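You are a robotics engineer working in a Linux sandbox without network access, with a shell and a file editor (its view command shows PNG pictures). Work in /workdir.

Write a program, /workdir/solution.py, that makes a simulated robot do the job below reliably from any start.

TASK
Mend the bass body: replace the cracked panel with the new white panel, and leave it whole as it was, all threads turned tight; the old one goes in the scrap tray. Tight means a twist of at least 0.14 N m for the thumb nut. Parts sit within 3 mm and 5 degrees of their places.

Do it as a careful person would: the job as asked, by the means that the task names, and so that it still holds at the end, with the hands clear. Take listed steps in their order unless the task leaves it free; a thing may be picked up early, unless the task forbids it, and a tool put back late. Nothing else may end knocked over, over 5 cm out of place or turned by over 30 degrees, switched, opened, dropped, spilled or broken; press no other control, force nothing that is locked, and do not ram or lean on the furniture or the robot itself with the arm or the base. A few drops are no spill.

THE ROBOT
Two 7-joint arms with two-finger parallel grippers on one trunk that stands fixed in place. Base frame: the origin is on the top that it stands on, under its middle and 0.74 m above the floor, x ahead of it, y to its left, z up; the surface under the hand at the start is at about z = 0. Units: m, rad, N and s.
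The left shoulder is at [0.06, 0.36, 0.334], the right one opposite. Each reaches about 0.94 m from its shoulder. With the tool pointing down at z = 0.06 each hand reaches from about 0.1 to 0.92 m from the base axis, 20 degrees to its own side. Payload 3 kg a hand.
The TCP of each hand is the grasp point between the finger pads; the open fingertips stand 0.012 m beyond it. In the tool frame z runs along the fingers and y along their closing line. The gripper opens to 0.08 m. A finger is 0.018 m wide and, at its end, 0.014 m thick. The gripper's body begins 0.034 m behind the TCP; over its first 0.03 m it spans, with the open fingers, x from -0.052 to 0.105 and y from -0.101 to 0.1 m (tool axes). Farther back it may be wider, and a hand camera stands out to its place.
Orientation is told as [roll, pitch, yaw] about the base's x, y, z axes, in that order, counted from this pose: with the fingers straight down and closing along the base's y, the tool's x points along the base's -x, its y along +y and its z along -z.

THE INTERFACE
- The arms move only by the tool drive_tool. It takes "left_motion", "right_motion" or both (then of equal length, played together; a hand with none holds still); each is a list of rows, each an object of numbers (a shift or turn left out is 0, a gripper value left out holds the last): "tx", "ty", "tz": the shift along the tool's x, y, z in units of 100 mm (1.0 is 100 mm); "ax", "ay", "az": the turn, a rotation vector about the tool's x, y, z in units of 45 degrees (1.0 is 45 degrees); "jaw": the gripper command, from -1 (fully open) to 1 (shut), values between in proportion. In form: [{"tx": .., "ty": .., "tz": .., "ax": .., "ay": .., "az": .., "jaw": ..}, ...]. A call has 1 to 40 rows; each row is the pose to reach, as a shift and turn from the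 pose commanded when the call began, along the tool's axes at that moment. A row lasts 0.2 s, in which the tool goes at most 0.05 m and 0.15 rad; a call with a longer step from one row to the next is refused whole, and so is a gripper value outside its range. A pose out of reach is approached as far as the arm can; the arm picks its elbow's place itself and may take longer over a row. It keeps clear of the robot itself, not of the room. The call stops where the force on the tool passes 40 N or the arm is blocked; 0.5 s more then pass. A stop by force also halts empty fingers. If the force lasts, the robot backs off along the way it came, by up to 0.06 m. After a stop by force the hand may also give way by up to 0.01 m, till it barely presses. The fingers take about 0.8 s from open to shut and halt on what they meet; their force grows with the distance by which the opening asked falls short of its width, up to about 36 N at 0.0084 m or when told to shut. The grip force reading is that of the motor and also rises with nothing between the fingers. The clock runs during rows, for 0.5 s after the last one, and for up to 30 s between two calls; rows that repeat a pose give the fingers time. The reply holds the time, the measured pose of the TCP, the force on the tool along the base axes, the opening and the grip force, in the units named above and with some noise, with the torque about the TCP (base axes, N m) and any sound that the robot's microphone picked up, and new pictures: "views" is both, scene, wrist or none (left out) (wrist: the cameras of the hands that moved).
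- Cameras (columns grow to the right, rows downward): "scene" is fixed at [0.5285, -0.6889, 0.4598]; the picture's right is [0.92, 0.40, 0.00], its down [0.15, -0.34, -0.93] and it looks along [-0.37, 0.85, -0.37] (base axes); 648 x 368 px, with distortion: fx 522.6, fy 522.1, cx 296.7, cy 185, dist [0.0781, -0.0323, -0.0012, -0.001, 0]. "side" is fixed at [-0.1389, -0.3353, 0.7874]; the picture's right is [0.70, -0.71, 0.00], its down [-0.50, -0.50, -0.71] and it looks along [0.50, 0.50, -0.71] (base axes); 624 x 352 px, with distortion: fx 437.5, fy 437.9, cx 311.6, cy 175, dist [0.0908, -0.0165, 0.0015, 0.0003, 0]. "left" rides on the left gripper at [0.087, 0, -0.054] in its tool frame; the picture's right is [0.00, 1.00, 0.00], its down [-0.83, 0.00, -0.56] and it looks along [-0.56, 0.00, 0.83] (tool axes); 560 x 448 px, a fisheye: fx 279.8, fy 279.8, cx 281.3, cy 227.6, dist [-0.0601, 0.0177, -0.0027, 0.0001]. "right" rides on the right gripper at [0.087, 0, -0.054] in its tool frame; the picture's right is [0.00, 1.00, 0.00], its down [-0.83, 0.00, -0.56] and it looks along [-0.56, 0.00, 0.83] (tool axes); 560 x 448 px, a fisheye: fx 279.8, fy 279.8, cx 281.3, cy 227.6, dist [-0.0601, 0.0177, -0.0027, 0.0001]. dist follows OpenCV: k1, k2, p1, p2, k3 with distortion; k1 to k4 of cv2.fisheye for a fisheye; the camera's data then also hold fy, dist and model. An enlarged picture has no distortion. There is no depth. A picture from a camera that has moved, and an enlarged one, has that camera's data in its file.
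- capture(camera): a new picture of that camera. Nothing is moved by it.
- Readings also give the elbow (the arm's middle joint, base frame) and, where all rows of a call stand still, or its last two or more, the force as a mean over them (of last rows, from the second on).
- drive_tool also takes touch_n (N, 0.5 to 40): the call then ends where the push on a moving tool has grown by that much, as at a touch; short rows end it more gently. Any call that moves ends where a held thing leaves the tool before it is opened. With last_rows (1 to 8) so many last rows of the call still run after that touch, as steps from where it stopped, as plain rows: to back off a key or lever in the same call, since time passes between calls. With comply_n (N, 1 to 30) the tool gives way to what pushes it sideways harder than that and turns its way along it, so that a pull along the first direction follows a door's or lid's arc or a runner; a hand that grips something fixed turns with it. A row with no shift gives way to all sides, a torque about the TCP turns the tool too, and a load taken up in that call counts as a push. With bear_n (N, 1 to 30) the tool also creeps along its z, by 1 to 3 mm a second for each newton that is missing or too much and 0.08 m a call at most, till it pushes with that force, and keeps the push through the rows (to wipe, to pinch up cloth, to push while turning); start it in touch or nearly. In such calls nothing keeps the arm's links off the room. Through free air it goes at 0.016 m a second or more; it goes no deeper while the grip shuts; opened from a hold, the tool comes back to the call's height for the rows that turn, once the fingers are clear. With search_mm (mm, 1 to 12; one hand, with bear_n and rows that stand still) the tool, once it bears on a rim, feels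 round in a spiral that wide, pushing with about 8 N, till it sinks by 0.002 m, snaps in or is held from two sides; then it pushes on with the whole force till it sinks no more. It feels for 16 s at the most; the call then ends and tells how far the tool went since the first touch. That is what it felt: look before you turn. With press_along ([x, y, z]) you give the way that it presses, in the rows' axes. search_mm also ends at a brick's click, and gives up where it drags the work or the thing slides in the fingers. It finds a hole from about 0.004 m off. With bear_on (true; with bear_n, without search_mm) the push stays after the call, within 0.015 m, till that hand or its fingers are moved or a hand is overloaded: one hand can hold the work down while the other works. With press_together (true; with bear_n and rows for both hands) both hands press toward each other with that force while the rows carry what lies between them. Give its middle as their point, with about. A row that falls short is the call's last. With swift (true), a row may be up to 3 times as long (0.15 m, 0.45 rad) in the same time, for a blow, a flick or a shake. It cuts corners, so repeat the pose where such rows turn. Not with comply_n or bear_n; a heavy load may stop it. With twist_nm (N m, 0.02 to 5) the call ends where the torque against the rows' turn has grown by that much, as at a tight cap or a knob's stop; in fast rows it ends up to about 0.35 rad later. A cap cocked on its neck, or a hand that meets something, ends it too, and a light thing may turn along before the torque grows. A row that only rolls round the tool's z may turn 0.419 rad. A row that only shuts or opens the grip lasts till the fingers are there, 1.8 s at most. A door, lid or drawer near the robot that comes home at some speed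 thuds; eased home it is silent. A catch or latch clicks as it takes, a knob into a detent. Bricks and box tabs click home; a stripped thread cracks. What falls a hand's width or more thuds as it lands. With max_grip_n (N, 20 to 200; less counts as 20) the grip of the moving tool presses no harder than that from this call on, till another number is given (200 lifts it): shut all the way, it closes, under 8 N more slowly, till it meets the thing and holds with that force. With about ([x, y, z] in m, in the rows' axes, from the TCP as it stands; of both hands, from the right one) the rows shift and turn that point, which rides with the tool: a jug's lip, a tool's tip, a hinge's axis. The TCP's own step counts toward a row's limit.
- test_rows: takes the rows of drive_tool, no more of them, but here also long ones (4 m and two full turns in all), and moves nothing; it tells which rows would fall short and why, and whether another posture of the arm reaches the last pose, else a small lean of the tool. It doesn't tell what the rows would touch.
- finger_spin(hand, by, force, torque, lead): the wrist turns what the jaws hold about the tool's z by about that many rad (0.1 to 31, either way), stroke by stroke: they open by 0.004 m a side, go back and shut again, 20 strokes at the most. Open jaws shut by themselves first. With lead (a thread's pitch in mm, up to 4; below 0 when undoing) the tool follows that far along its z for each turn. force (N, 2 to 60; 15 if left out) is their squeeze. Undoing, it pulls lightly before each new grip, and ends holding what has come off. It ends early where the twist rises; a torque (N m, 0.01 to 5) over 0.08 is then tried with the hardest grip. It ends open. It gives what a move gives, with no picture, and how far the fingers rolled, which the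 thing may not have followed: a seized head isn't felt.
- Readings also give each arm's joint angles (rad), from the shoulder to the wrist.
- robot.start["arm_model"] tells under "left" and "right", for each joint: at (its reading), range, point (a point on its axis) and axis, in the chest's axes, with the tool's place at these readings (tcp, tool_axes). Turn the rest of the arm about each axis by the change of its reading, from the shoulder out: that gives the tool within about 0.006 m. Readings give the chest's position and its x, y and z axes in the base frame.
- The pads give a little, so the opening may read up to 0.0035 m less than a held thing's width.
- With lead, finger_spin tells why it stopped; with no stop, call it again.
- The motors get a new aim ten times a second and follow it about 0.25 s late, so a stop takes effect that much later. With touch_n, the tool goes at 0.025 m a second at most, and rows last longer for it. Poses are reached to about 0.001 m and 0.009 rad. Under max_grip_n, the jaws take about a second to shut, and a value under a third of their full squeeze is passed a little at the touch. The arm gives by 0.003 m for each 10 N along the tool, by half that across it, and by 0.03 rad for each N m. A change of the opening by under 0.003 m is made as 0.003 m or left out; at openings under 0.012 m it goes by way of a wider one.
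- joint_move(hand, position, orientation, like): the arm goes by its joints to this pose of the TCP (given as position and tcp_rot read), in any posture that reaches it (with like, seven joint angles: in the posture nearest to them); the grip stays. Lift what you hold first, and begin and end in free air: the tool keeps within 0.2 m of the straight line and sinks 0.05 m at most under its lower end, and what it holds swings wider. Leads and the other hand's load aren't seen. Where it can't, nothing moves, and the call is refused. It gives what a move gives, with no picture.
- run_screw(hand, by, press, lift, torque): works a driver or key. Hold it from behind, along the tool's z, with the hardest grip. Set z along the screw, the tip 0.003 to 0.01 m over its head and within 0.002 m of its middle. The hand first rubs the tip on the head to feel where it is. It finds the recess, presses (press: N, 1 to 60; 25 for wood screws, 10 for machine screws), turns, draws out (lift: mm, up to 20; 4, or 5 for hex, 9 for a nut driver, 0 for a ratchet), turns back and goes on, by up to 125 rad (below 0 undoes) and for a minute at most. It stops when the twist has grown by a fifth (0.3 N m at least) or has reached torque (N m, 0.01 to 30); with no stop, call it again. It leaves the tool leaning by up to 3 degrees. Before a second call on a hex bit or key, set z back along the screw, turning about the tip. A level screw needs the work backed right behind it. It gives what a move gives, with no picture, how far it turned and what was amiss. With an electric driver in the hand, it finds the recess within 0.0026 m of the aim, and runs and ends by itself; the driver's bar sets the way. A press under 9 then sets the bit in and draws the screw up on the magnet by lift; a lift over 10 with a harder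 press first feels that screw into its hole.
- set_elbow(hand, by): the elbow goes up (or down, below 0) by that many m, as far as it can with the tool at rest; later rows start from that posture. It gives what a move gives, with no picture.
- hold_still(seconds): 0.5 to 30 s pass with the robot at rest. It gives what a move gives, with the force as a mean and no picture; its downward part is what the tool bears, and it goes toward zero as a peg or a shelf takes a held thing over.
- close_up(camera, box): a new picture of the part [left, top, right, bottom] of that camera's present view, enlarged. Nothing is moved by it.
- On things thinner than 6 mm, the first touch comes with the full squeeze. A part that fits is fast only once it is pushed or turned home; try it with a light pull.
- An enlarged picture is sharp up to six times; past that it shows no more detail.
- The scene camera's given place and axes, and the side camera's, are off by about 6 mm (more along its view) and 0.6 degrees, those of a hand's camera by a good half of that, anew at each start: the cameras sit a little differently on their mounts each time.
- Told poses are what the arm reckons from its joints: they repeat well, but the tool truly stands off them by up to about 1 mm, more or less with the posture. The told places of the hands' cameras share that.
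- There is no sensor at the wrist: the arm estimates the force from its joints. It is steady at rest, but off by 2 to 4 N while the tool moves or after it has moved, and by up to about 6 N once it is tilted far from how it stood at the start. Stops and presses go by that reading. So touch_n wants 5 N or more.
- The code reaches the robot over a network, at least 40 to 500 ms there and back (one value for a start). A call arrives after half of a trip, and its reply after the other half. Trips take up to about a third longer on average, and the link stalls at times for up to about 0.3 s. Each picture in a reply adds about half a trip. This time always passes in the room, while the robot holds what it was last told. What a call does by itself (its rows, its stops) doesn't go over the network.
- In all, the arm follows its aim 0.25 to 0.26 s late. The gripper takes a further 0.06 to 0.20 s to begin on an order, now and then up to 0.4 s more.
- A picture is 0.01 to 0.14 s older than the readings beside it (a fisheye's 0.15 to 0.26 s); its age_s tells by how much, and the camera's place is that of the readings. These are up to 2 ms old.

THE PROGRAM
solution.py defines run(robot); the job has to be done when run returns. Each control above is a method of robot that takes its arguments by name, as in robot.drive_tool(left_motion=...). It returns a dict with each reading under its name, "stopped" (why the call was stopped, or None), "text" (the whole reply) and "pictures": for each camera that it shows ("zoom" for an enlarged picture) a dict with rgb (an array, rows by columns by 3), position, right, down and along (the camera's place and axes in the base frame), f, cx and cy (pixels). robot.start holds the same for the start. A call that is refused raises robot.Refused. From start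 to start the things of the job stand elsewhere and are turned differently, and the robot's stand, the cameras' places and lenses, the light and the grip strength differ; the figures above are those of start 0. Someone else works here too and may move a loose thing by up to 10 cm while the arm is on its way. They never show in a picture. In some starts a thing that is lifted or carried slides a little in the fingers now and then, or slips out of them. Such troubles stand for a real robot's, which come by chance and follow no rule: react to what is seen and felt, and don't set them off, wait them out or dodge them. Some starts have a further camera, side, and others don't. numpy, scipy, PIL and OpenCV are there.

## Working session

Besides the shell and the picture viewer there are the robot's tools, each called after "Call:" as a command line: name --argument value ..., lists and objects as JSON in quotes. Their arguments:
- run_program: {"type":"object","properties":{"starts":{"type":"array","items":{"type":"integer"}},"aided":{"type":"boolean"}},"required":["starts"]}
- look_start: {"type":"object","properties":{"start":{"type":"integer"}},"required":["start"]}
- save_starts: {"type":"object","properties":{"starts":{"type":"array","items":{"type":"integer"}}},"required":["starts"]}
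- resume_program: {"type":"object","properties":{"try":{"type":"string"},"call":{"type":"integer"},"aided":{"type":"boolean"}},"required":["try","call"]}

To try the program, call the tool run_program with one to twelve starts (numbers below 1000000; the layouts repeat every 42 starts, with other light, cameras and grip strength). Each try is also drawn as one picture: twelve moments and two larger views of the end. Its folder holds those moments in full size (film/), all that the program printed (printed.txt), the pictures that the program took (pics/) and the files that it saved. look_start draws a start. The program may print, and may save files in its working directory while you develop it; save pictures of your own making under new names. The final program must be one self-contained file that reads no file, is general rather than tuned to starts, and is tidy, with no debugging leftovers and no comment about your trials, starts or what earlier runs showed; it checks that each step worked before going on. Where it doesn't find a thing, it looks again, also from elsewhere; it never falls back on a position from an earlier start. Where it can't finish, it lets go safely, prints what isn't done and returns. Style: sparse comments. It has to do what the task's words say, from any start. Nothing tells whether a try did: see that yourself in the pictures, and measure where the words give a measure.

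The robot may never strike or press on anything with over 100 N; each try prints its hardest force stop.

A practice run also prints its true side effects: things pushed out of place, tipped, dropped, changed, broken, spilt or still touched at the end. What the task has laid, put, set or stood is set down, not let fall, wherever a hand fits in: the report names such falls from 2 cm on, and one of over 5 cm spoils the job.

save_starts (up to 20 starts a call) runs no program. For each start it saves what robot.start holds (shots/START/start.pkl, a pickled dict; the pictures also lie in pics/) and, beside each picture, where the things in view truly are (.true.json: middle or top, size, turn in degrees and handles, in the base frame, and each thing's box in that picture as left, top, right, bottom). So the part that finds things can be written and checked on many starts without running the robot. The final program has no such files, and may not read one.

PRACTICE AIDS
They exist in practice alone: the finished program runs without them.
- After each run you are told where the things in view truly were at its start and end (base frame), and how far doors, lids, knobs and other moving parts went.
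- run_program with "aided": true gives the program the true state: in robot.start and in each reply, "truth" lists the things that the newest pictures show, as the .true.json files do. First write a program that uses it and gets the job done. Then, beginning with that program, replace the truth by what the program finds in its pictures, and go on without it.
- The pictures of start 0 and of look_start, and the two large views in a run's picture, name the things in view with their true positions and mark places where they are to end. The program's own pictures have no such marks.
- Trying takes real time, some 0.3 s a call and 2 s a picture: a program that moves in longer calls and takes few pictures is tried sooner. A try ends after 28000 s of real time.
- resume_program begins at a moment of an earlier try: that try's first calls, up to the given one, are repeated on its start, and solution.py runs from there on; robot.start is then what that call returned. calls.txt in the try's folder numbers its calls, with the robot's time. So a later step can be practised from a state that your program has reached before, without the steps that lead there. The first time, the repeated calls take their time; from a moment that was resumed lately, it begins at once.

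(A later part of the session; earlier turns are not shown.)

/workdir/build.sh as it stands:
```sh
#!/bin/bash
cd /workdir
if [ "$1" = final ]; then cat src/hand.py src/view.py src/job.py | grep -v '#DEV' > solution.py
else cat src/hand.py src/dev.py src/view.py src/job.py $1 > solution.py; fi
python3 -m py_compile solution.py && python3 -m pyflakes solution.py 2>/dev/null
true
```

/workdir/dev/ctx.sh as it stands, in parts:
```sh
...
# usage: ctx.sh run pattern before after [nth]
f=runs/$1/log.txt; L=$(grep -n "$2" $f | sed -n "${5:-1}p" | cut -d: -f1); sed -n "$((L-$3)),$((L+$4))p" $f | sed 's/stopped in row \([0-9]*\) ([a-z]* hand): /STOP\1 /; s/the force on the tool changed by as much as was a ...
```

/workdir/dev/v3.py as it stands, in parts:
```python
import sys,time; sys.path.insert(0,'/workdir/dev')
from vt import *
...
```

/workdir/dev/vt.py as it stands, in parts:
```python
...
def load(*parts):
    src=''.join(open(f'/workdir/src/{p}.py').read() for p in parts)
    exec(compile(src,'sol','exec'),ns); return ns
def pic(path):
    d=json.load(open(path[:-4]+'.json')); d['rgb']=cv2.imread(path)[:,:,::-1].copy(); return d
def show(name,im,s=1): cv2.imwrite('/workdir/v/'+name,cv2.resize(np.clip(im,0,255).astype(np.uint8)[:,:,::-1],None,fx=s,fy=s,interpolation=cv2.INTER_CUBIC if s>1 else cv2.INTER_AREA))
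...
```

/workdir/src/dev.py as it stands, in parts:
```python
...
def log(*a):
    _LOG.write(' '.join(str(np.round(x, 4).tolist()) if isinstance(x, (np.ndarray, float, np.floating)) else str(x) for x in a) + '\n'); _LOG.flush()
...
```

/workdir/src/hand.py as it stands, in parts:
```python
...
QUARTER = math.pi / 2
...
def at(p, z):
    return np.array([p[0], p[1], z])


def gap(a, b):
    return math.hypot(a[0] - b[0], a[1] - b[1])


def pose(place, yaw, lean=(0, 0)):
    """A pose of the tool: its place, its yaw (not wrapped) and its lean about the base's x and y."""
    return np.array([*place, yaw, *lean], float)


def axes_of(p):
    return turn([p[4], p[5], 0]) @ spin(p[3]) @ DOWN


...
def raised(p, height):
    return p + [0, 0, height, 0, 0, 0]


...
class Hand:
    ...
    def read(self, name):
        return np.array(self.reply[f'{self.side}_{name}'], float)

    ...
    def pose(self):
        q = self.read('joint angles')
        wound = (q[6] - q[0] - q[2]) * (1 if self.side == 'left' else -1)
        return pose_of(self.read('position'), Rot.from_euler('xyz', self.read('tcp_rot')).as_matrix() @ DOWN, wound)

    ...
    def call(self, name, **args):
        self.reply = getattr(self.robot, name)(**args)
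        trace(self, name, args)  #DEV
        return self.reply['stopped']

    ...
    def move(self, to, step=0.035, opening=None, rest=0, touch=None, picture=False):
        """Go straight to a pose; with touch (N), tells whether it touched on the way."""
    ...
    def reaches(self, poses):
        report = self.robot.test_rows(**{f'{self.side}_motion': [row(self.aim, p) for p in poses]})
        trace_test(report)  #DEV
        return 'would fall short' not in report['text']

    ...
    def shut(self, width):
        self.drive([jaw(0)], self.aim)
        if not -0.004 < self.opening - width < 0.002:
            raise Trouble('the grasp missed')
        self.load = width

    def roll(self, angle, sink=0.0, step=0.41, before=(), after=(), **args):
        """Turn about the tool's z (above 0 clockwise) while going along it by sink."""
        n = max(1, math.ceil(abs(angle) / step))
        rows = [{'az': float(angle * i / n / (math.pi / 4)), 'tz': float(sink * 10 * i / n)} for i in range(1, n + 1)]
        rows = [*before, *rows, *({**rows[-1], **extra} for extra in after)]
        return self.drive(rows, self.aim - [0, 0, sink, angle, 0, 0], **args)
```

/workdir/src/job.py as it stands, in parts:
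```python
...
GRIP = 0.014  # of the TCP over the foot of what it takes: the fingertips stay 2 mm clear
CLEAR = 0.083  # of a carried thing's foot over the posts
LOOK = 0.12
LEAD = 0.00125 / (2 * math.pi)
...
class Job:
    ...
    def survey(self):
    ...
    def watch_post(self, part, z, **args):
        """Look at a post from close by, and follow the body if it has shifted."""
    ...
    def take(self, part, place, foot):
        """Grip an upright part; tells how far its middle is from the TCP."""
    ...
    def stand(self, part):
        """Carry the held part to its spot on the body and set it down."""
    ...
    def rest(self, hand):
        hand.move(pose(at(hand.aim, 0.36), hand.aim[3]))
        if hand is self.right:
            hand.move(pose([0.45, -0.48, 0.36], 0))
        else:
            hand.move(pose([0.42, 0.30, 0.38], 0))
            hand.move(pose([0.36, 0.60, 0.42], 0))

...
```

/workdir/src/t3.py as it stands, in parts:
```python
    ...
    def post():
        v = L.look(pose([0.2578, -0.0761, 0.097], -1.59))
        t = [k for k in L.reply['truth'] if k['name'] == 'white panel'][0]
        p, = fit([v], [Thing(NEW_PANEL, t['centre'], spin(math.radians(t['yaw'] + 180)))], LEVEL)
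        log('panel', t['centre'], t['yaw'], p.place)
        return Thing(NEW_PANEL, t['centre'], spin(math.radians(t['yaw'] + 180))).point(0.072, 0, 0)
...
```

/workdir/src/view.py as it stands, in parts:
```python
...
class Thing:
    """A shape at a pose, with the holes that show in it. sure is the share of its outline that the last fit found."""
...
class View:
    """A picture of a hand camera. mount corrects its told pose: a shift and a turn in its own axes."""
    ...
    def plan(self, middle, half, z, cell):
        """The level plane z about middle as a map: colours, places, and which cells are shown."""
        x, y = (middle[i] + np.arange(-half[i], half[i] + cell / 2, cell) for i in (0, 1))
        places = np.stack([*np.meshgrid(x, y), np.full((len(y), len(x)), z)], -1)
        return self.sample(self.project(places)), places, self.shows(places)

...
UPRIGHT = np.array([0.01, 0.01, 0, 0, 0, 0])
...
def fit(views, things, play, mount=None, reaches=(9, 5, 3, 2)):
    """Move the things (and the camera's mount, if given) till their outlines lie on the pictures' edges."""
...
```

```bash
cd /workdir && cat runs/023_start8/log.txt | sed 's/stopped in row \([0-9]*\) ([a-z]* hand): /STOP\1 /; s/the force on the tool changed by as much as was asked; the c*/touch/; s/, /,/g; s/  */ /g' | cut -c1-330 | head -90
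```

```text
 #1 t804.7 l [0.2579,-0.0762,0.0975] [-1.592,0.0,0.001] F [-1.0,-0.9,0.9] Mz 0.04 op 0.0195 42.6 wrist HELD dome knob [0,0,4] y-91 t1
panel [0.256,-0.11,0.048] -91.0 [0.2585,-0.1074,0.048]
 #2 t806.0 l [0.2567,-0.0384,0.0942] [-1.592,0.0,0.001] F [-3.1,-4.0,0.0] Mz -0.04 op 0.0195 42.6 HELD dome knob [0,0,4] y-91 t1
 #3 t809.2 l [0.2575,-0.0386,0.0754] [-1.592,-0.002,0.003] F [-0.5,-2.7,-3.2] Mz 0.01 op 0.0195 43.3 22 STOP13 touch ['heard: snap'] HELD dome knob [1,1,4] y-91 t0
RESULT push (0,0) [0.0002,-0.0006,0.0754] True
 #4 t810.8 l [0.2568,-0.0378,0.0964] [-1.59,0.003,0.011] F [3.7,-7.2,-17.1] Mz 0.02 op 0.0198 43.0 HELD dome knob [1,0,5] y-91 t3
 #5 t812.2 l [0.2567,-0.0733,0.0961] [-1.585,0.009,0.009] F [-3.3,2.8,-17.4] Mz 0.31 op 0.0195 42.6 wrist HELD dome knob [2,0,6] y-88 t3
panel [0.258,-0.143,0.065] -88.0 [0.2595,-0.1407,0.065]
 #6 t813.2 l [0.2576,-0.072,0.0943] [-1.59,0.002,0.005] F [1.1,-4.7,-16.9] Mz 0.09 op 0.0195 42.9 HELD dome knob [2,0,6] y-88 t3
 #7 t814.4 l [0.2576,-0.0719,0.0943] [-1.59,0.002,0.005] F [0.9,-4.5,-16.9] Mz 0.06 op 0.0195 42.9 HELD dome knob [2,-1,6] y-88 t3
 #8 t815.6 l [0.2561,-0.0703,0.0993] [-1.59,0.002,-0.007] F [-1.5,-0.2,0.6] Mz 0.13 op 0.0195 42.4 ['heard: pop'] HELD dome knob [2,0,7] y-89 t2
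 #9 t818.8 l [0.2549,-0.0701,0.0777] [-1.588,0.002,-0.009] F [-3.5,1.0,0.0] Mz 0.19 op 0.0195 42.7 22 STOP13 touch ['heard: snap'] HELD dome knob [2,0,7] y-89 t1
RESULT push (1,0) [-0.0016,0.0009,0.0777] True
 #10 t820.1 l [0.2563,-0.0703,0.092] [-1.587,0.002,0.002] F [3.3,-3.7,-19.0] Mz 0.03 op 0.0195 43.0 HELD dome knob [2,0,7] y-89 t2
 #11 t821.3 l [0.2577,-0.0759,0.098] [-1.59,0.002,-0.007] F [-1.1,-1.6,1.7] Mz 0.12 op 0.0195 42.7 wrist ['heard: pop'] HELD dome knob [2,0,7] y-89 t2
panel [0.257,-0.143,0.048] -88.0 [0.2596,-0.139,0.048]
 #12 t822.3 l [0.2531,-0.0707,0.094] [-1.59,0.002,-0.007] F [-1.8,-0.1,1.2] Mz 0.12 op 0.0195 42.7 HELD dome knob [3,0,7] y-89 t2
 #13 t825.7 l [0.255,-0.0725,0.0783] [-1.587,-0.007,-0.007] F [-0.1,-3.1,0.8] Mz 0.15 op 0.0195 42.8 22 STOP14 touch ['heard: snap'] HELD dome knob [3,0,7] y-90 t0
RESULT push (-1,0) [0.0015,-0.0015,0.0783] True
 #14 t827.1 l [0.2533,-0.0702,0.0898] [-1.583,0.002,0.007] F [3.1,-4.9,-18.8] Mz 0.22 op 0.0195 43.3 HELD dome knob [2,0,8] y-89 t2
 #15 t828.3 l [0.2554,-0.0727,0.0905] [-1.588,0.005,0.01] F [-4.7,4.4,-14.7] Mz 0.29 op 0.0195 43.1 wrist HELD dome knob [3,0,8] y-89 t2
panel [0.257,-0.142,0.059] -88.0 [0.2586,-0.1392,0.059]
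 #16 t829.3 l [0.2542,-0.0679,0.0942] [-1.592,0.0,0.003] F [-1.7,1.3,1.1] Mz 0.06 op 0.0195 42.4 ['heard: pop'] HELD dome knob [2,0,8] y-90 t2
 #17 t832.5 l [0.2541,-0.0684,0.0785] [-1.592,-0.002,0.0] F [-1.7,-0.2,-0.8] Mz 0.15 op 0.0195 42.8 22 STOP13 touch ['heard: snap'] HELD dome knob [2,0,7] y-90 t0
RESULT push (0,1.5) [-0.0004,0.0001,0.0785] True
 #18 t833.9 l [0.2542,-0.0682,0.0968] [-1.592,0.0,0.003] F [-1.5,-0.9,0.5] Mz 0.11 op 0.0195 43.0 ['heard: pop'] HELD dome knob [2,0,8] y-90 t1
 #19 t835.1 l [0.2577,-0.0759,0.097] [-1.593,0.0,0.003] F [-2.8,-1.1,1.9] Mz 0.14 op 0.0195 42.9 wrist HELD dome knob [3,0,8] y-90 t1
panel [0.255,-0.137,0.048] -89.0 [0.2573,-0.1337,0.048]
 #20 t836.1 l [0.2535,-0.0668,0.094] [-1.592,0.0,0.003] F [-0.6,-0.7,1.8] Mz 0.06 op 0.0195 42.8 HELD dome knob [3,-1,8] y-90 t1
 #21 t839.3 l [0.2535,-0.067,0.079] [-1.59,-0.002,0.0] F [-2.4,-0.9,-1.2] Mz 0.17 op 0.0195 42.7 22 STOP13 touch ['heard: snap'] HELD dome knob [3,-1,8] y-90 t1
RESULT push (0,-1.5) [-0.0002,-0.0005,0.079] True
 #22 t840.7 l [0.2537,-0.0653,0.0906] [-1.588,0.007,0.009] F [0.5,-4.0,-17.2] Mz 0.02 op 0.0195 42.7 HELD dome knob [2,0,9] y-90 t2
 #23 t841.9 l [0.2583,-0.0759,0.0969] [-1.59,0.005,0.002] F [-1.0,-0.1,-0.4] Mz 0.07 op 0.0195 43.2 wrist ['heard: pop'] HELD dome knob [3,0,9] y-90 t3
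panel [0.255,-0.137,0.048] -89.0 [0.2566,-0.1336,0.048]
 #24 t842.9 l [0.2559,-0.0652,0.0934] [-1.59,0.005,0.002] F [-1.2,-1.5,1.8] Mz 0.18 op 0.0195 43.3 HELD dome knob [3,0,8] y-90 t3
 #25 t844.8 l [0.2558,-0.0654,0.0915] [-1.59,0.005,0.002] F [-1.5,-1.0,0.1] Mz 0.08 op 0.0195 43.2 22 STOP6 touch HELD dome knob [3,0,9] y-90 t3
RESULT push (2,0) [0.0001,-0.0004,0.0915] False
 #26 t845.8 l [0.2563,-0.0647,0.097] [-1.59,-0.0,-0.005] F [-0.9,-0.3,-0.6] Mz 0.02 op 0.0195 43.1 HELD dome knob [4,0,8] y-90 t2
 #27 t847.0 l [0.2572,-0.0759,0.097] [-1.59,-0.0,-0.005] F [-2.0,-0.8,0.7] Mz 0.03 op 0.0195 43.3 wrist HELD dome knob [3,0,9] y-90 t2
panel [0.255,-0.137,0.048] -89.0 [0.2571,-0.1333,0.048]
 #28 t848.0 l [0.2517,-0.0652,0.094] [-1.59,-0.0,-0.005] F [-1.5,-0.5,-0.7] Mz 0.07 op 0.0195 43.2 HELD dome knob [3,0,9] y-90 t2
 #29 t850.0 l [0.2516,-0.0653,0.091] [-1.592,0.0,0.0] F [-2.7,0.8,2.6] Mz 0.13 op 0.0195 42.5 22 STOP7 touch HELD dome knob [3,0,8] y-90 t1
RESULT push (-2,0) [-0.0001,-0.0003,0.091] False
 #30 t850.9 l [0.2519,-0.0653,0.0977] [-1.592,-0.0,-0.002] F [-0.9,-0.9,0.5] Mz 0.1 op 0.0195 42.5 HELD dome knob [3,0,8] y-90 t1
 #31 t852.1 l [0.2578,-0.076,0.0968] [-1.592,-0.002,-0.002] F [-0.5,-1.4,-0.9] Mz 0.08 op 0.0195 43.4 wrist HELD dome knob [3,0,8] y-90 t1
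panel [0.255,-0.137,0.048] -89.0 [0.2569,-0.1332,0.048]
 #32 t853.2 l [0.2559,-0.0651,0.0945] [-1.583,0.004,0.003] F [0.4,-1.6,2.3] Mz 0.19 op 0.0195 43.2 HELD dome knob [3,0,8] y-90 t1
 #33 t854.5 l [0.2554,-0.065,0.0908] [-1.583,0.002,0.003] F [-2.6,0.2,0.3] Mz 0.17 op 0.0195 43.1 5 STOP4 touch HELD dome knob [3,0,8] y-90 t1
 #34 t859.5 l [0.2527,-0.0673,0.0789] [-1.586,-0.002,0.002] F [-1.8,-3.5,0.6] Mz 0.16 op 0.0195 43.2 22 5 STOP2 it sank and bears again,or is held from two sides; the comm ['heard: snap'] HELD dome knob [3,0,8] y-90 t0
TEXT STOP2 it sank and bears again,or is held from two sides; the commanded pose is now the measured one | ['the left tool went since the first touch: [-0.0029,-0.0022,-0.0121]','heard: snap','stopped in row 2 (left hand): it sank and bears again,or is held from two sides; the commanded pose is now the measured one']
RESULT search (2,0) [-0.003,-0.0023,0.0789] True
 #35 t860.9 l [0.2528,-0.0661,0.0897] [-1.583,0.0,0.009] F [2.6,-4.2,-17.8] Mz 0.04 op 0.0195 42.9 HELD dome knob [3,0,8] y-90 t2
 #36 t862.0 l [0.2561,-0.0727,0.0903] [-1.581,0.004,0.011] F [-3.5,4.7,-15.2] Mz 0.15 op 0.0195 43.3 wrist HELD dome knob [4,0,8] y-90 t2
panel [0.257,-0.141,0.059] -88.0 [0.2593,-0.1387,0.059]
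 #37 t863.1 l [0.2526,-0.0682,0.094] [-1.586,-0.002,0.002] F [-0.8,0.8,-0.5] Mz 0.03 op 0.0195 42.6 ['heard: pop'] HELD dome knob [3,0,8] y-90 t2
 #38 t864.9 l [0.253,-0.0681,0.0859] [-1.586,-0.002,0.002] F [-0.3,-0.7,-0.9] Mz 0.22 op 0.0195 42.8 5 STOP6 touch HELD dome knob [3,0,8] y-90 t2
 #39 t871.0 l [0.2537,-0.067,0.0792] [-1.595,-0.007,-0.003] F [-3.6,-0.6,2.0] Mz 0.03 op 0.0195 42.8 22 5 STOP2 it sank and bears again,or is held from two sides; the comm ['heard: snap'] HELD dome knob [3,0,8] y-90 t1
TEXT STOP2 it sank and bears again,or is held from two sides; the commanded pose is now the measured one | ['the left tool went since the first touch: [0.0006,0.0012,-0.0011]','heard: snap','stopped in row 2 (left hand): it sank and bears again,or is held from two sides; the commanded pose is now the measured one']
RESULT search (-2,1) [0.0012,0.001,0.0792] True
 #40 t872.3 l [0.2539,-0.0667,0.0971] [-1.593,0.0,0.005] F [0.5,-0.7,0.4] Mz 0.08 op 0.0195 43.1 ['heard: pop'] HELD dome knob [4,0,8] y-90 t1
 #41 t873.5 l [0.2575,-0.0761,0.0964] [-1.585,0.006,-0.002] F [-2.7,-0.8,1.0] Mz 0.19 op 0.0195 43.0 wrist HELD dome knob [3,0,8] y-90 t1
panel [0.255,-0.135,0.048] -89.0 [0.2572,-0.1322,0.048]
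 #42 t874.5 l [0.2538,-0.0658,0.0939] [-1.593,0.005,-0.003] F [-1.3,-0.8,0.7] Mz 0.12 op 0.0195 43.1 HELD dome knob [3,0,8] y-91 t1
 #43 t877.0 l [0.2537,-0.0662,0.0803] [-1.593,0.004,-0.002] F [-1.6,-0.2,1.7] Mz 0.0 op 0.0195 43.4 5 STOP9 touch HELD dome knob [3,0,8] y-90 t1
 #44 t882.1 l [0.2533,-0.066,0.0793] [-1.592,-0.009,-0.004] F [-0.9,0.1,0.4] Mz 0.1 op 0.0195 42.9 22 5 STOP2 it sank and bears again,or is held from two sides; the comm ['heard: snap'] HELD dome knob [3,0,8] y-90 t0
TEXT STOP2 it sank and bears again,or is held from two sides; the commanded pose is now the measured one | ['the left tool went since the first touch: [-0.0005,0.0003,-0.001]','heard: snap','stopped in row 2 (left hand): it sank and bears again,or is held from two sides; the commanded pose is now the measured one']
RESULT search (0,-3) [-0.0004,0.0,0.0793] True
 #45 t883.5 l [0.2528,-0.0656,0.0909] [-1.588,-0.003,0.007] F [1.8,-4.3,-16.3] Mz 0.19 op 0.0195 43.2 HELD dome knob [4,0,8] y-90 t2
 #46 t884.7 l [0.258,-0.0757,0.0971] [-1.59,-0.005,0.0] F [-0.6,-1.1,-1.6] Mz 0.06 op 0.0195 43.2 wrist ['heard: pop'] HELD dome knob [4,0,8] y-90 t2
panel [0.257,-0.141,0.048] -89.0 [0.2595,-0.138,0.048]
 #47 t885.8 l [0.2583,-0.067,0.0937] [-1.59,-0.004,0.002] F [-1.2,-1.1,0.0] Mz 0.11 op 0.0195 42.9 HELD dome knob [3,0,9] y-90 t2
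 #48 t887.0 l [0.259,-0.0669,0.0915] [-1.59,-0.004,0.002] F [-0.5,-1.3,0.6] Mz 0.19 op 0.0195 42.9 5 STOP3 touch HELD dome knob [3,0,8] y-90 t2
 #49 t896.9 l [0.2553,-0.073,0.078] [-1.602,0.007,-0.002] F [-0.3,-1.0,0.8] Mz 0.1 op 0.0195 43.0 22 5 STOP2 it sank and bears again,or is held from two sides; the comm ['heard: snap'] HELD dome knob [4,0,7] y-92 t0
TEXT STOP2 it sank and bears again,or is held from two sides; the commanded pose is now the measured one | ['the left tool went since the first touch: [-0.0035,-0.006,-0.0133]','heard: snap','stopped in row 2 (left hand): it sank and bears again,or is held from two sides; the commanded pose is now the measured one']
RESULT search (3,2) [-0.0034,-0.006,0.078] True
 #50 t898.2 l [0.2555,-0.0724,0.097] [-1.593,-0.003,0.0] F [-0.1,-0.7,-1.0] Mz 0.11 op 0.0195 43.2 ['heard: pop'] HELD dome knob [4,-1,7] y-92 t1
 #51 t899.4 l [0.2582,-0.0764,0.0968] [-1.593,-0.003,0.0] F [0.2,-0.7,-0.8] Mz 0.03 op 0.0195 42.9 wrist HELD dome knob [4,0,8] y-92 t1
panel [0.256,-0.14,0.048] -89.0 [0.2584,-0.1374,0.048]
 #52 t900.5 l [0.2548,-0.0684,0.0941] [-1.585,-0.003,0.0] F [-2.3,-0.1,0.5] Mz 0.13 op 0.0195 42.7 HELD dome knob [3,0,7] y-91 t1
 #53 t902.0 l [0.2545,-0.0687,0.0908] [-1.585,-0.003,0.0] F [-1.8,-0.8,0.0] Mz 0.03 op 0.0195 42.5 5 STOP4 touch HELD dome knob [4,-1,8] y-91 t1
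 #54 t906.8 l [0.2542,-0.0719,0.0784] [-1.59,-0.0,-0.005] F [-1.6,-0.9,1.8] Mz 0.12 op 0.0195 43.3 22 5 STOP2 it sank and bears again,or is held from two sides; the comm ['heard: snap'] HELD dome knob [4,0,7] y-91 t0
TEXT STOP2 it sank and bears again,or is held from two sides; the commanded pose is now the measured one | ['the left tool went since the first touch: [-0.0004,-0.0032,-0.0122]','heard: snap','stopped in row 2 (left hand): it sank and bears again,or is held from two sides; the commanded pose is now the measured one']
RESULT search (0,0) [-0.0005,-0.0039,0.0784] True
 #55 t908.1 l [0.2548,-0.071,0.0896] [-1.588,0.002,0.01] F [1.4,-3.9,-17.5] Mz 0.0 op 0.0195 43.2 HELD dome knob [4,0,8] y-91 t2
```

```bash
cd /workdir && grep -c "heard: pop" runs/022_*/log.txt | tr '\n' ' '; grep -h "heard" runs/022_*/log.txt | sed 's/.*\[.heard: \([^]]*\)\].*/\1/' | sort | uniq -c; cat > src/t4.py <<'EOF'


def run(robot):
    job = Job(robot); L = job.left
    L.move(pose(at(L.aim, 0.36), L.aim[3])); job.rest(job.right); job.survey()
    for part in job.parts[:4]:
        view = job.watch_post(part, LOOK, opening=part.width + 0.013)
        thing, = fit([view], [Thing(part.shape, at(job.post(part), part.seat + part.shape.half[2]))], UPRIGHT)
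        job.take(part, thing.place, part.seat)
        for i in range(10):
            L.move(raised(L.aim, 0.0015), rest=1, picture=True)
            t = [k for k in L.reply['truth'] if k['name'] == 'cracked panel'][0]
            log('PULL', part.name, L.pose[2], L.read('ft_force'), t['centre'], 'pop' in L.reply['text'])
            if 'pop' in L.reply['text']: break
        else:
            return
        L.move(pose(at(L.aim, CLEAR + GRIP - 0.005), L.aim[3]), step=0.005)
        job.stand(part)
EOF
./build.sh src/t4.py
```

```text
runs/022_start11/log.txt:4 runs/022_start19/log.txt:4 runs/022_start20/log.txt:4 runs/022_start21/log.txt:4 runs/022_start24/log.txt:4 runs/022_start28/log.txt:4 runs/022_start29/log.txt:4 runs/022_start31/log.txt:4 runs/022_start38/log.txt:4 runs/022_start4/log.txt:4 runs/022_start40/log.txt:4 runs/022_start8/log.txt:4      48 pop'
     38 snap'
```

Call:
run_program --starts '[8,3]' --aided true

```text
start 8: the program ran to its end; ended at 106 s after 74 calls; force stops 0; side effects: none; picture: runs/024_start8/film.png
truly, at the start (base frame, m): white panel middle [0.223, 0.175, 0.012], turned -90.0 degrees; thumb nut middle [0.254, -0.041, 0.056], turned -90.0 degrees; dome knob middle [0.254, -0.041, 0.071], turned -90.0 degrees; thumb nut middle [0.254, -0.089, 0.056], turned -90.0 degrees; dome knob middle [0.254, -0.089, 0.071], turned -90.0 degrees; thumb nut middle [0.254, -0.137, 0.056], turned -90.0 degrees; dome knob middle [0.254, -0.137, 0.071], turned -90.0 degrees; switch tip middle [0.254, -0.185, 0.067], turned -90.0 degrees; cracked panel middle [0.254, -0.113, 0.048], turned -90.0 degrees; scrap tray top [0.365, 0.216, 0.004], turned -108.0 degrees; leaflet middle [0.577, 0.26, 0.133], turned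 -90.0 degrees; scrap tray middle [0.365, 0.216, 0.013], turned -108.0 degrees; bass body middle [0.349, -0.19, 0.038], turned -90.0 degrees
truly, at the end (base frame, m): white panel middle [0.223, 0.175, 0.012], turned -90.0 degrees; thumb nut middle [0.254, -0.041, 0.056], turned -90.0 degrees; dome knob middle [0.389, -0.019, 0.053], turned -90.0 degrees; thumb nut middle [0.254, -0.089, 0.056], turned -90.0 degrees; dome knob middle [0.439, -0.064, 0.053], turned -90.0 degrees; thumb nut middle [0.254, -0.137, 0.056], turned -90.0 degrees; dome knob middle [0.439, -0.107, 0.053], turned -90.0 degrees; switch tip middle [0.44, -0.153, 0.054], turned -90.0 degrees; cracked panel middle [0.254, -0.113, 0.048], turned -90.0 degrees; scrap tray top [0.365, 0.216, 0.004], turned -108.0 degrees; bass body middle [0.349, -0.19, 0.038], turned -90.0 degrees; scrap tray middle [0.365, 0.216, 0.013], turned -108.0 degrees; leaflet middle [0.577, 0.26, 0.133], turned -90.0 degrees; patch plug middle [0.291, -0.621, 0.007], turned 132.0 degrees; patch plug middle [0.249, -0.621, 0.007], turned 8.0 degrees

start 3: the program ran to its end; ended at 84 s after 59 calls; force stops 0; side effects: gb knob2 is still touched; picture: runs/024_start3/film.png
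truly, at the start (base frame, m): white panel middle [0.273, 0.275, 0.012], turned -90.0 degrees; thumb nut middle [0.304, 0.059, 0.056], turned -90.0 degrees; dome knob middle [0.304, 0.059, 0.071], turned -90.0 degrees; thumb nut middle [0.304, 0.011, 0.056], turned -90.0 degrees; dome knob middle [0.304, 0.011, 0.071], turned -90.0 degrees; thumb nut middle [0.304, -0.037, 0.056], turned -90.0 degrees; dome knob middle [0.304, -0.037, 0.071], turned -90.0 degrees; switch tip middle [0.304, -0.085, 0.067], turned -90.0 degrees; cracked panel middle [0.304, -0.013, 0.048], turned -90.0 degrees; scrap tray top [0.401, 0.322, 0.004], turned -104.0 degrees; leaflet middle [0.618, 0.371, 0.133], turned -89.0 degrees; scrap tray middle [0.401, 0.322, 0.013], turned -104.0 degrees; bass body middle [0.399, -0.09, 0.038], turned -90.0 degrees
truly, at the end (base frame, m): white panel middle [0.273, 0.275, 0.012], turned -90.0 degrees; thumb nut middle [0.304, 0.059, 0.056], turned -90.0 degrees; dome knob middle [0.304, 0.059, 0.071], turned -90.0 degrees; thumb nut middle [0.304, 0.011, 0.056], turned -90.0 degrees; dome knob middle [0.304, 0.011, 0.086], turned -90.0 degrees; thumb nut middle [0.304, -0.037, 0.056], turned -90.0 degrees; dome knob middle [0.49, -0.008, 0.053], turned -90.0 degrees; switch tip middle [0.49, -0.054, 0.054], turned -90.0 degrees; cracked panel middle [0.304, -0.013, 0.048], turned -90.0 degrees; scrap tray top [0.401, 0.322, 0.004], turned -104.0 degrees; bass body middle [0.399, -0.09, 0.038], turned -90.0 degrees; scrap tray middle [0.401, 0.322, 0.013], turned -104.0 degrees; patch plug middle [0.341, -0.521, 0.007], turned 132.0 degrees; patch plug middle [0.299, -0.521, 0.007], turned 8.0 degrees; power plug middle [0.257, -0.528,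 0.006], turned 8.0 degrees; patch lead middle [0.32, -0.638, 0.003]
```

```bash
cd /workdir && grep -h PULL runs/024_start8/log.txt; echo; grep -h PULL runs/024_start3/log.txt
```

```text
PULL switch tip 0.0705 [-0.9, -1.6, -5.5] [0.254, -0.113, 0.048] False
PULL switch tip 0.0716 [-1.0, -2.0, -7.1] [0.254, -0.113, 0.048] False
PULL switch tip 0.0734 [-1.8, -1.7, -5.7] [0.254, -0.113, 0.048] False
PULL switch tip 0.0769 [-0.2, -0.2, 0.1] [0.254, -0.113, 0.048] False
PULL switch tip 0.0777 [-0.7, -1.4, -0.8] [0.254, -0.113, 0.048] False
PULL switch tip 0.0803 [0.5, 1.1, 2.7] [0.254, -0.113, 0.048] True
PULL dome knob 1 0.0766 [-2.2, -2.9, -2.4] [0.254, -0.113, 0.048] False
PULL dome knob 1 0.0766 [-1.8, -3.2, -5.8] [0.254, -0.113, 0.048] False
PULL dome knob 1 0.0813 [-0.9, -2.5, 0.9] [0.254, -0.113, 0.048] True
PULL dome knob 2 0.0756 [-0.5, -3.1, -6.1] [0.254, -0.113, 0.048] False
PULL dome knob 2 0.0788 [-2.0, -0.4, -0.3] [0.254, -0.113, 0.048] True
PULL dome knob 3 0.0759 [-1.4, -0.7, -4.2] [0.254, -0.113, 0.048] False
PULL dome knob 3 0.0783 [-1.3, 1.2, -0.1] [0.254, -0.113, 0.048] True

PULL switch tip 0.0706 [-0.8, -0.1, -4.8] [0.304, -0.013, 0.048] False
PULL switch tip 0.0721 [0.0, 0.2, -6.4] [0.304, -0.013, 0.048] False
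PULL switch tip 0.0739 [0.1, 0.3, -6.4] [0.304, -0.013, 0.048] False
PULL switch tip 0.077 [-1.7, 2.2, -1.4] [0.304, -0.013, 0.048] False
PULL switch tip 0.0779 [-0.7, 1.4, -3.4] [0.304, -0.013, 0.048] False
PULL switch tip 0.0803 [-1.1, 1.7, 0.2] [0.304, -0.013, 0.048] True
PULL dome knob 1 0.079 [-0.4, 0.9, -0.6] [0.304, -0.013, 0.048] True
PULL dome knob 2 0.0775 [-2.2, 0.6, -1.1] [0.304, -0.013, 0.048] False
PULL dome knob 2 0.0791 [-2.3, 0.7, -0.7] [0.304, -0.013, 0.048] False
PULL dome knob 2 0.0802 [-1.7, 1.6, -0.5] [0.304, -0.013, 0.048] False
PULL dome knob 2 0.0818 [-1.5, 1.8, -0.1] [0.304, -0.013, 0.048] False
PULL dome knob 2 0.0833 [-2.4, 1.3, -0.7] [0.304, -0.013, 0.048] False
PULL dome knob 2 0.0848 [-1.4, 1.6, -1.7] [0.304, -0.013, 0.048] False
PULL dome knob 2 0.0865 [-1.7, 1.2, -2.6] [0.304, -0.013, 0.048] False
PULL dome knob 2 0.088 [-0.9, 1.1, -2.4] [0.304, -0.013, 0.048] False
PULL dome knob 2 0.0894 [-1.1, -0.1, -3.4] [0.304, -0.013, 0.048] False
PULL dome knob 2 0.0907 [-1.0, 0.6, -2.1] [0.304, -0.013, 0.048] False
```

```bash
cd /workdir && cat dev/vt.py; ls runs/022_start8/pics | head -8
```

```text
import json,glob,re,sys,pickle
import numpy as np, cv2
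ns={}
def load(*parts):
    src=''.join(open(f'/workdir/src/{p}.py').read() for p in parts)
    exec(compile(src,'sol','exec'),ns); return ns
def pic(path):
    d=json.load(open(path[:-4]+'.json')); d['rgb']=cv2.imread(path)[:,:,::-1].copy(); return d
def show(name,im,s=1): cv2.imwrite('/workdir/v/'+name,cv2.resize(np.clip(im,0,255).astype(np.uint8)[:,:,::-1],None,fx=s,fy=s,interpolation=cv2.INTER_CUBIC if s>1 else cv2.INTER_AREA))
def draw(v,things,s=3,box=None,edges=True):
    im=cv2.resize(np.clip(v.rgb,0,255).astype(np.uint8),None,fx=s,fy=s,interpolation=cv2.INTER_CUBIC)
    allp=[]
    for t in things:
        _,px,_=v.outline(t); allp.append(px)
        for p in px: cv2.circle(im,tuple(np.int32(((p+.5)*s-.5)*16)),14,(255,0,255),-1,cv2.LINE_AA,4)
        if edges:
            for p in v.edges(t,2)[1]: cv2.circle(im,tuple(np.int32(((p+.5)*s-.5)*16)),14,(0,255,0),-1,cv2.LINE_AA,4)
    if box is not None:
        c=v.project(things[0].place); x,y=np.clip(c-box,0,np.array(v.rgb.shape[1::-1])-2*box).astype(int); im=im[y*s:(y+2*box)*s,x*s:(x+2*box)*s]
    return im
def start_truth(s):
    T={}
    for f in glob.glob(f'/workdir/shots/{s%42}/pics/*.true.json'):
        for t in json.load(open(f))['things']:
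            if 'centre' in t: T[t['name']]=t
    P=np.array(T['bass body']['centre'])+[-.095,.077,.01]
    return T,P
000_left.json
000_left.png
000_right.json
000_right.png
000_scene.json
000_scene.png
000_side.json
000_side.png
```

```bash
cd /workdir && cat > dev/map.py <<'EOF'
import sys; sys.path.insert(0,'/workdir/dev')
from vt import *
ns=load('hand','view'); globals().update(ns)
f=sorted(glob.glob('/workdir/runs/022_start8/pics/*_left.png'))[1]
v=View(pic(f),np.zeros(6)); P=np.array([.254,-.113])
rgb,pl,sh=v.plan(P+[0.08,-0.05],(0.19,0.24),0.044,0.0005)
im=np.clip(rgb*1.5,0,255).astype(np.uint8).copy()
def px(u,vv): return (int((vv/1000+0.11)/0.0005),int((u/1000+0.29)/0.0005))
for u in range(-250,200,50): cv2.line(im,px(u,-110),px(u,270),(255,255,0),1); cv2.putText(im,str(u),px(u-2,-105),0,.5,(255,255,255),1)
for w in range(-100,300,50): cv2.line(im,px(-290,w),px(190,w),(255,255,0),1); cv2.putText(im,str(w),px(-280,w+2),0,.5,(255,255,255),1)
show('m.png',im)
EOF
python3 dev/map.py
```

```text
(no output)
```

View /workdir/v/m.png

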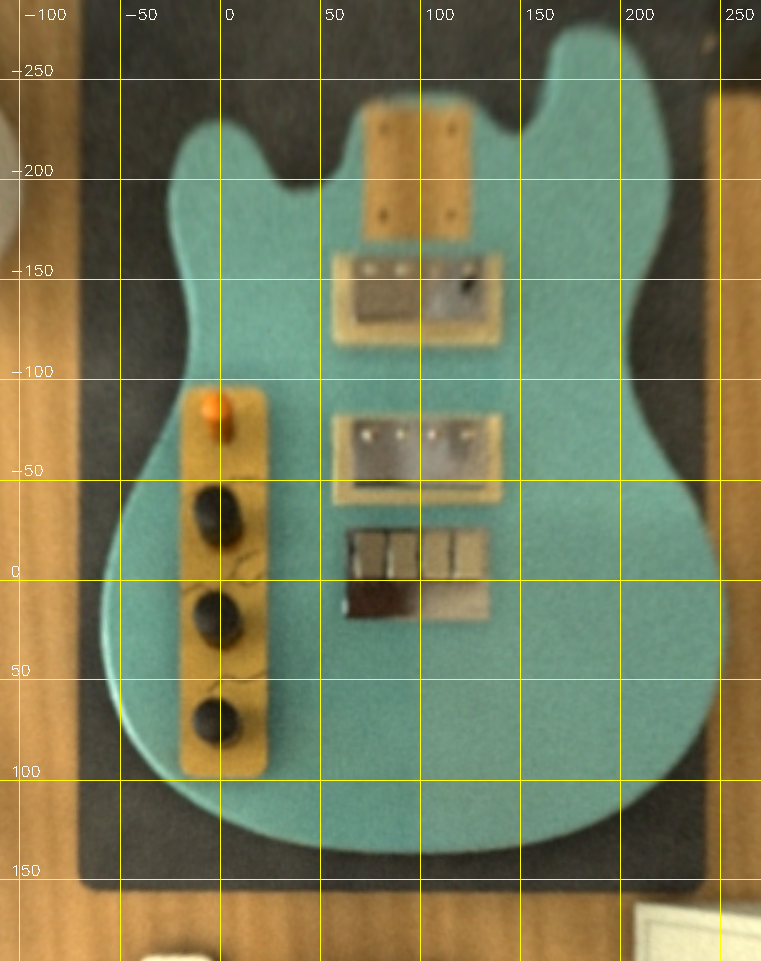

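```bash
cd /workdir && grep -n "0.22 1.25" runs/022_start8/log.txt | cut -c1-150; for s in 20 31; do grep -B2 -A0 TWIST runs/022_start$s/log.txt | cut -c1-130; done; cat > src/t5.py <<'EOF'


def run(robot):
    job = Job(robot); L = job.left
    def nut():
        L.call('capture', camera='left') if False else None
        t = min((k for k in L.reply['truth'] if k['name'] == 'thumb nut'), key=lambda k: gap(k['centre'], L.aim))
        return t['yaw'], t['centre'][2]
    L.move(raised(L.aim, -0.002), rest=1, picture=True)
    L.roll(-1.5); L.shut(0.0206)
    for i in range(8):
        L.roll(0.5, 0.5 * LEAD, after=[{}]); y = nut(); log('NUT', L.pose[3], y, L.read('moment')[2])
        if 112 + 8 < y[0] < 112 + 40: break
    for i in range(30):
        L.roll(0.035, after=[{}, {}, {}]); log('NUT', round(math.degrees(L.pose[3]), 1), nut(), L.read('moment')[2])
    for i in range(16):
        L.roll(-0.035, after=[{}, {}, {}]); log('BACK', round(math.degrees(L.pose[3]), 1), nut(), L.read('moment')[2])
EOF
./build.sh src/t5.py
```

```text
286:  #247 t565.4 l [0.2569, -0.0386, 0.0691] [-3.656, 0.0, 0.0] F [-1.3, -0.4, 0.0] Mz 0.2 op 0.033 0.0 10 15 0.22 1.25 the twist at the wrist rose t
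331:  #286 t681.7 l [0.257, -0.0865, 0.0672] [-3.091, 0.004, 0.0] F [-0.9, 0.4, 0.0] Mz 0.1 op 0.0333 0.1 10 15 0.22 1.25 the twist at the wrist rose 
376:  #325 t785.8 l [0.2567, -0.1345, 0.0685] [-3.755, -0.001, -0.005] F [-1.6, -0.3, 0.1] Mz -0.01 op 0.0333 0.0 10 15 0.22 1.25 the twist at the wri
  #258 t631.2 l [0.3076, 0.0119, 0.067] [0.253, 0.002, 0.003] F [0.9, -1.3, -1.4] Mz -0.19 op 0.0203 44.7   
  #259 t635.2 l [0.3075, 0.0119, 0.0666] [-2.686, 0.001, -0.002] F [1.0, 1.2, -1.6] Mz -0.02 op 0.0203 44.1 0.3 stopped in row 8 (
TWIST
--
  #330 t888.0 l [0.3074, -0.083, 0.0669] [0.138, 0.002, 0.0] F [0.3, 1.5, -0.2] Mz -0.16 op 0.021 44.0   
  #331 t891.2 l [0.306, -0.0837, 0.0667] [-2.265, -0.004, -0.002] F [2.3, -0.1, -1.7] Mz 0.01 op 0.021 43.9 0.3 stopped in row 7 (
TWIST
  #304 t703.2 l [0.3072, -0.183, 0.0672] [0.058, -0.0, 0.005] F [-0.7, -1.3, -0.1] Mz -0.23 op 0.0211 41.0   
  #305 t707.3 l [0.3057, -0.183, 0.0667] [-3.152, 0.002, 0.002] F [-2.3, -3.8, 1.5] Mz -0.03 op 0.0211 41.1 0.3 stopped in row 9 (
TWIST
```

Call:
resume_program --try "runs/022_start8" --call 246 --aided true

```text
start 8: the program ran to its end; ended at 610 s after 52 calls; force stops 0; side effects: gb nut1 is still touched; picture: runs/025_start8/film.png
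truly, at the start (base frame, m): white panel middle [0.223, 0.175, 0.012], turned -90.0 degrees; thumb nut middle [0.254, -0.041, 0.056], turned -90.0 degrees; dome knob middle [0.254, -0.041, 0.071], turned -90.0 degrees; thumb nut middle [0.254, -0.089, 0.056], turned -90.0 degrees; dome knob middle [0.254, -0.089, 0.071], turned -90.0 degrees; thumb nut middle [0.254, -0.137, 0.056], turned -90.0 degrees; dome knob middle [0.254, -0.137, 0.071], turned -90.0 degrees; switch tip middle [0.254, -0.185, 0.067], turned -90.0 degrees; cracked panel middle [0.254, -0.113, 0.048], turned -90.0 degrees; scrap tray top [0.365, 0.216, 0.004], turned -108.0 degrees; leaflet middle [0.577, 0.26, 0.133], turned -90.0 degrees; scrap tray middle [0.365, 0.216, 0.013], turned -108.0 degrees; bass body middle [0.349, -0.19, 0.038], turned -90.0 degrees
truly, at the end (base frame, m): white panel middle [0.256, -0.111, 0.048], turned -91.0 degrees; thumb nut middle [0.257, -0.039, 0.056], turned 130.0 degrees; dome knob middle [0.392, -0.018, 0.053], turned -91.0 degrees; thumb nut middle [0.341, -0.062, 0.048], turned 126.0 degrees; dome knob middle [0.442, -0.065, 0.053], turned -91.0 degrees; thumb nut middle [0.392, -0.062, 0.048], turned 126.0 degrees; dome knob middle [0.441, -0.109, 0.053], turned -90.0 degrees; switch tip middle [0.441, -0.154, 0.054], turned -90.0 degrees; cracked panel middle [0.366, 0.215, 0.008], turned -108.0 degrees; scrap tray top [0.365, 0.216, 0.004], turned -108.0 degrees; bass body middle [0.35, -0.189, 0.038], turned -91.0 degrees; scrap tray middle [0.365, 0.216, 0.013], turned -108.0 degrees; patch plug middle [0.291, -0.621, 0.007], turned 132.0 degrees; leaflet middle [0.577, 0.26, 0.133], turned -90.0 degrees; patch plug middle [0.249, -0.621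, 0.007], turned 8.0 degrees
```

```bash
cd /workdir && grep "^NUT\|^BACK" runs/025_start8/log.txt | paste - - | column -t | cut -c1-150
```

```text
bash: column: command not found
```

```bash
cd /workdir && grep "^NUT\|^BACK" runs/025_start8/log.txt | sed 's/, 0.056//' | paste - - - 
```

```text
NUT -0.585 (-175.0) 0.04	NUT -1.08 (156.0) 0.11	NUT -1.585 (127.0) 0.17
NUT -92.7 (125.0) -0.01	NUT -94.7 (123.0) 0.04	NUT -96.8 (121.0) 0.25
NUT -98.6 (119.0) 0.12	NUT -100.6 (117.0) 0.2	NUT -102.4 (116.0) 0.38
NUT -104.5 (114.0) 0.23	NUT -106.4 (112.0) 0.29	NUT -108.5 (110.0) 0.26
NUT -110.3 (109.0) 0.43	NUT -112.5 (108.0) 0.25	NUT -114.4 (107.0) 0.43
NUT -116.5 (107.0) 0.37	NUT -118.4 (107.0) 0.46	NUT -120.6 (107.0) 0.22
NUT -122.4 (107.0) 0.37	NUT -124.6 (106.0) 0.28	NUT -126.9 (106.0) 0.26
NUT -128.6 (106.0) 0.22	NUT -131.0 (106.0) 0.09	NUT -133.0 (106.0) 0.08
NUT -135.1 (106.0) 0.18	NUT -136.9 (106.0) -0.03	NUT -139.3 (106.0) -0.13
NUT -141.4 (106.0) -0.05	NUT -143.1 (106.0) 0.0	NUT -144.9 (106.0) 0.12
NUT -146.9 (106.0) 0.24	NUT -148.5 (106.0) 0.3	NUT -150.5 (106.0) 0.37
BACK -149.0 (106.0) 0.12	BACK -147.1 (106.0) 0.05	BACK -145.5 (106.0) -0.1
BACK -143.6 (106.0) -0.12	BACK -141.7 (107.0) -0.21	BACK -139.6 (109.0) -0.17
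BACK -137.5 (111.0) -0.02	BACK -135.3 (113.0) -0.15	BACK -133.6 (115.0) -0.16
BACK -131.5 (117.0) 0.0	BACK -129.4 (119.0) 0.09	BACK -127.1 (121.0) 0.09
BACK -125.3 (123.0) 0.09	BACK -123.2 (125.0) 0.07	BACK -121.1 (128.0) 0.0
BACK -119.2 (130.0) 0.01		
```

```bash
cd /workdir && cat > src/t6.py <<'EOF'


def run(robot):
    job = Job(robot); L = job.left
    L.move(pose(at(L.aim, 0.36), L.aim[3])); job.rest(job.right)
    P = [0.56, -0.10]
    for yaw, angles in ((-QUARTER, (0, 20, 30, 40, 50, 60)), (QUARTER, (20, 30, 40, 50, 60, 70))):
        L.move(pose(at(P, 0.2), yaw), opening=0.02)
        for a in angles:
            lean = (-math.radians(a), 0)
            top = pose(at(P, 0.11), yaw, lean)
            if not L.reaches([top, pose(at(P, 0.01), yaw, lean)]): log('UNREACH', yaw, a); continue
            L.move(top)
            L.move(pose(at(P, 0.0), yaw, lean), step=0.004, touch=7)
            log('LOW', round(yaw, 1), a, L.pose[2], 'camera z', axes_of(L.pose)[2, 0])
            L.move(top)
        L.move(pose(at(P, 0.2), yaw))
EOF
./build.sh src/t6.py
```

```text
(no output)
```

Call:
run_program --starts '[13]' --aided true

```text
start 13: the program crashed; ended at 8 s after 4 calls; force stops 1, the hardest at 40 N; side effects: none; picture: runs/026_start13/film.png
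truly, at the start (base frame, m): white panel middle [0.173, 0.175, 0.012], turned -90.0 degrees; thumb nut middle [0.204, -0.041, 0.056], turned -90.0 degrees; dome knob middle [0.204, -0.041, 0.071], turned -90.0 degrees; thumb nut middle [0.204, -0.089, 0.056], turned -90.0 degrees; dome knob middle [0.204, -0.089, 0.071], turned -90.0 degrees; thumb nut middle [0.204, -0.137, 0.056], turned -90.0 degrees; dome knob middle [0.204, -0.137, 0.071], turned -90.0 degrees; switch tip middle [0.204, -0.185, 0.067], turned -90.0 degrees; cracked panel middle [0.204, -0.113, 0.048], turned -90.0 degrees; scrap tray top [0.285, 0.228, 0.004], turned -91.0 degrees; leaflet middle [0.501, 0.266, 0.133], turned -87.0 degrees; bass body middle [0.299, -0.19, 0.038], turned -90.0 degrees; scrap tray middle [0.285, 0.228, 0.013], turned -91.0 degrees
truly, at the end (base frame, m): white panel middle [0.173, 0.175, 0.012], turned -90.0 degrees; thumb nut middle [0.204, -0.041, 0.056], turned -90.0 degrees; dome knob middle [0.204, -0.041, 0.071], turned -90.0 degrees; thumb nut middle [0.204, -0.089, 0.056], turned -90.0 degrees; dome knob middle [0.204, -0.089, 0.071], turned -90.0 degrees; thumb nut middle [0.204, -0.137, 0.056], turned -90.0 degrees; dome knob middle [0.204, -0.137, 0.071], turned -90.0 degrees; switch tip middle [0.204, -0.185, 0.067], turned -90.0 degrees; cracked panel middle [0.204, -0.113, 0.048], turned -90.0 degrees; scrap tray top [0.285, 0.228, 0.004], turned -91.0 degrees; leaflet middle [0.501, 0.266, 0.133], turned -87.0 degrees; bass body middle [0.299, -0.19, 0.038], turned -90.0 degrees; patch plug middle [0.241, -0.621, 0.007], turned 132.0 degrees; scrap tray middle [0.285, 0.228, 0.013], turned -91.0 degrees
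Traceback (most recent call last):
  File "solution.py", line 916, in run
    L.move(pose(at(P, 0.2), yaw), opening=0.02)
    ~~~~~~^^^^^^^^^^^^^^^^^^^^^^^^^^^^^^^^^^^^^
  File "solution.py", line 132, in move
    if self.drive(rows, part[-1], **args):
       ~~~~~~~~~~^^^^^^^^^^^^^^^^^^^^^^^^
  File "solution.py", line 119, in drive
    raise Trouble(f'the {self.side} hand ' + ('cannot reach there' if short else 'met something'))
<run_path>.Trouble: the left hand met something
```

```bash
cd /workdir && cut -c1-200 runs/026_start13/log.txt; python3 - <<'EOF'
import cv2,glob
fs=sorted(glob.glob('/workdir/runs/026_start13/film/*')); print(fs[-3:])
im=cv2.imread('/workdir/runs/026_start13/film.png'); cv2.imwrite('/workdir/v/m.png',im[400:])
EOF
```

```text
  #1 t1.0 l [0.5454, 0.1232, 0.3601] [-0.002, 0.0, 0.002] F [1.0, 1.7, -1.1] Mz -0.09 op 0.08 0.1   
  #2 t2.3 r [0.5003, -0.2068, 0.3603] [0.003, 0.0, -0.002] F [-2.2, 1.4, -1.2] Mz 0.03 op 0.08 0.1   
  #3 t4.7 r [0.4497, -0.4802, 0.3601] [0.003, 0.002, -0.002] F [-1.2, -1.2, 0.2] Mz 0.09 op 0.08 0.0   
  #4 t7.4 l [0.5539, -0.0305, 0.2517] [-1.075, -0.003, 0.001] F [2.1, 0.3, -2.3] Mz 0.02 op 0.02 0.1 stopped in row 11 (left hand): the force on the tool passed its limit at 40 N (the reading  
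['/workdir/runs/026_start13/film/09_8s.png', '/workdir/runs/026_start13/film/10_8s.png', '/workdir/runs/026_start13/film/11_8s.png']
```

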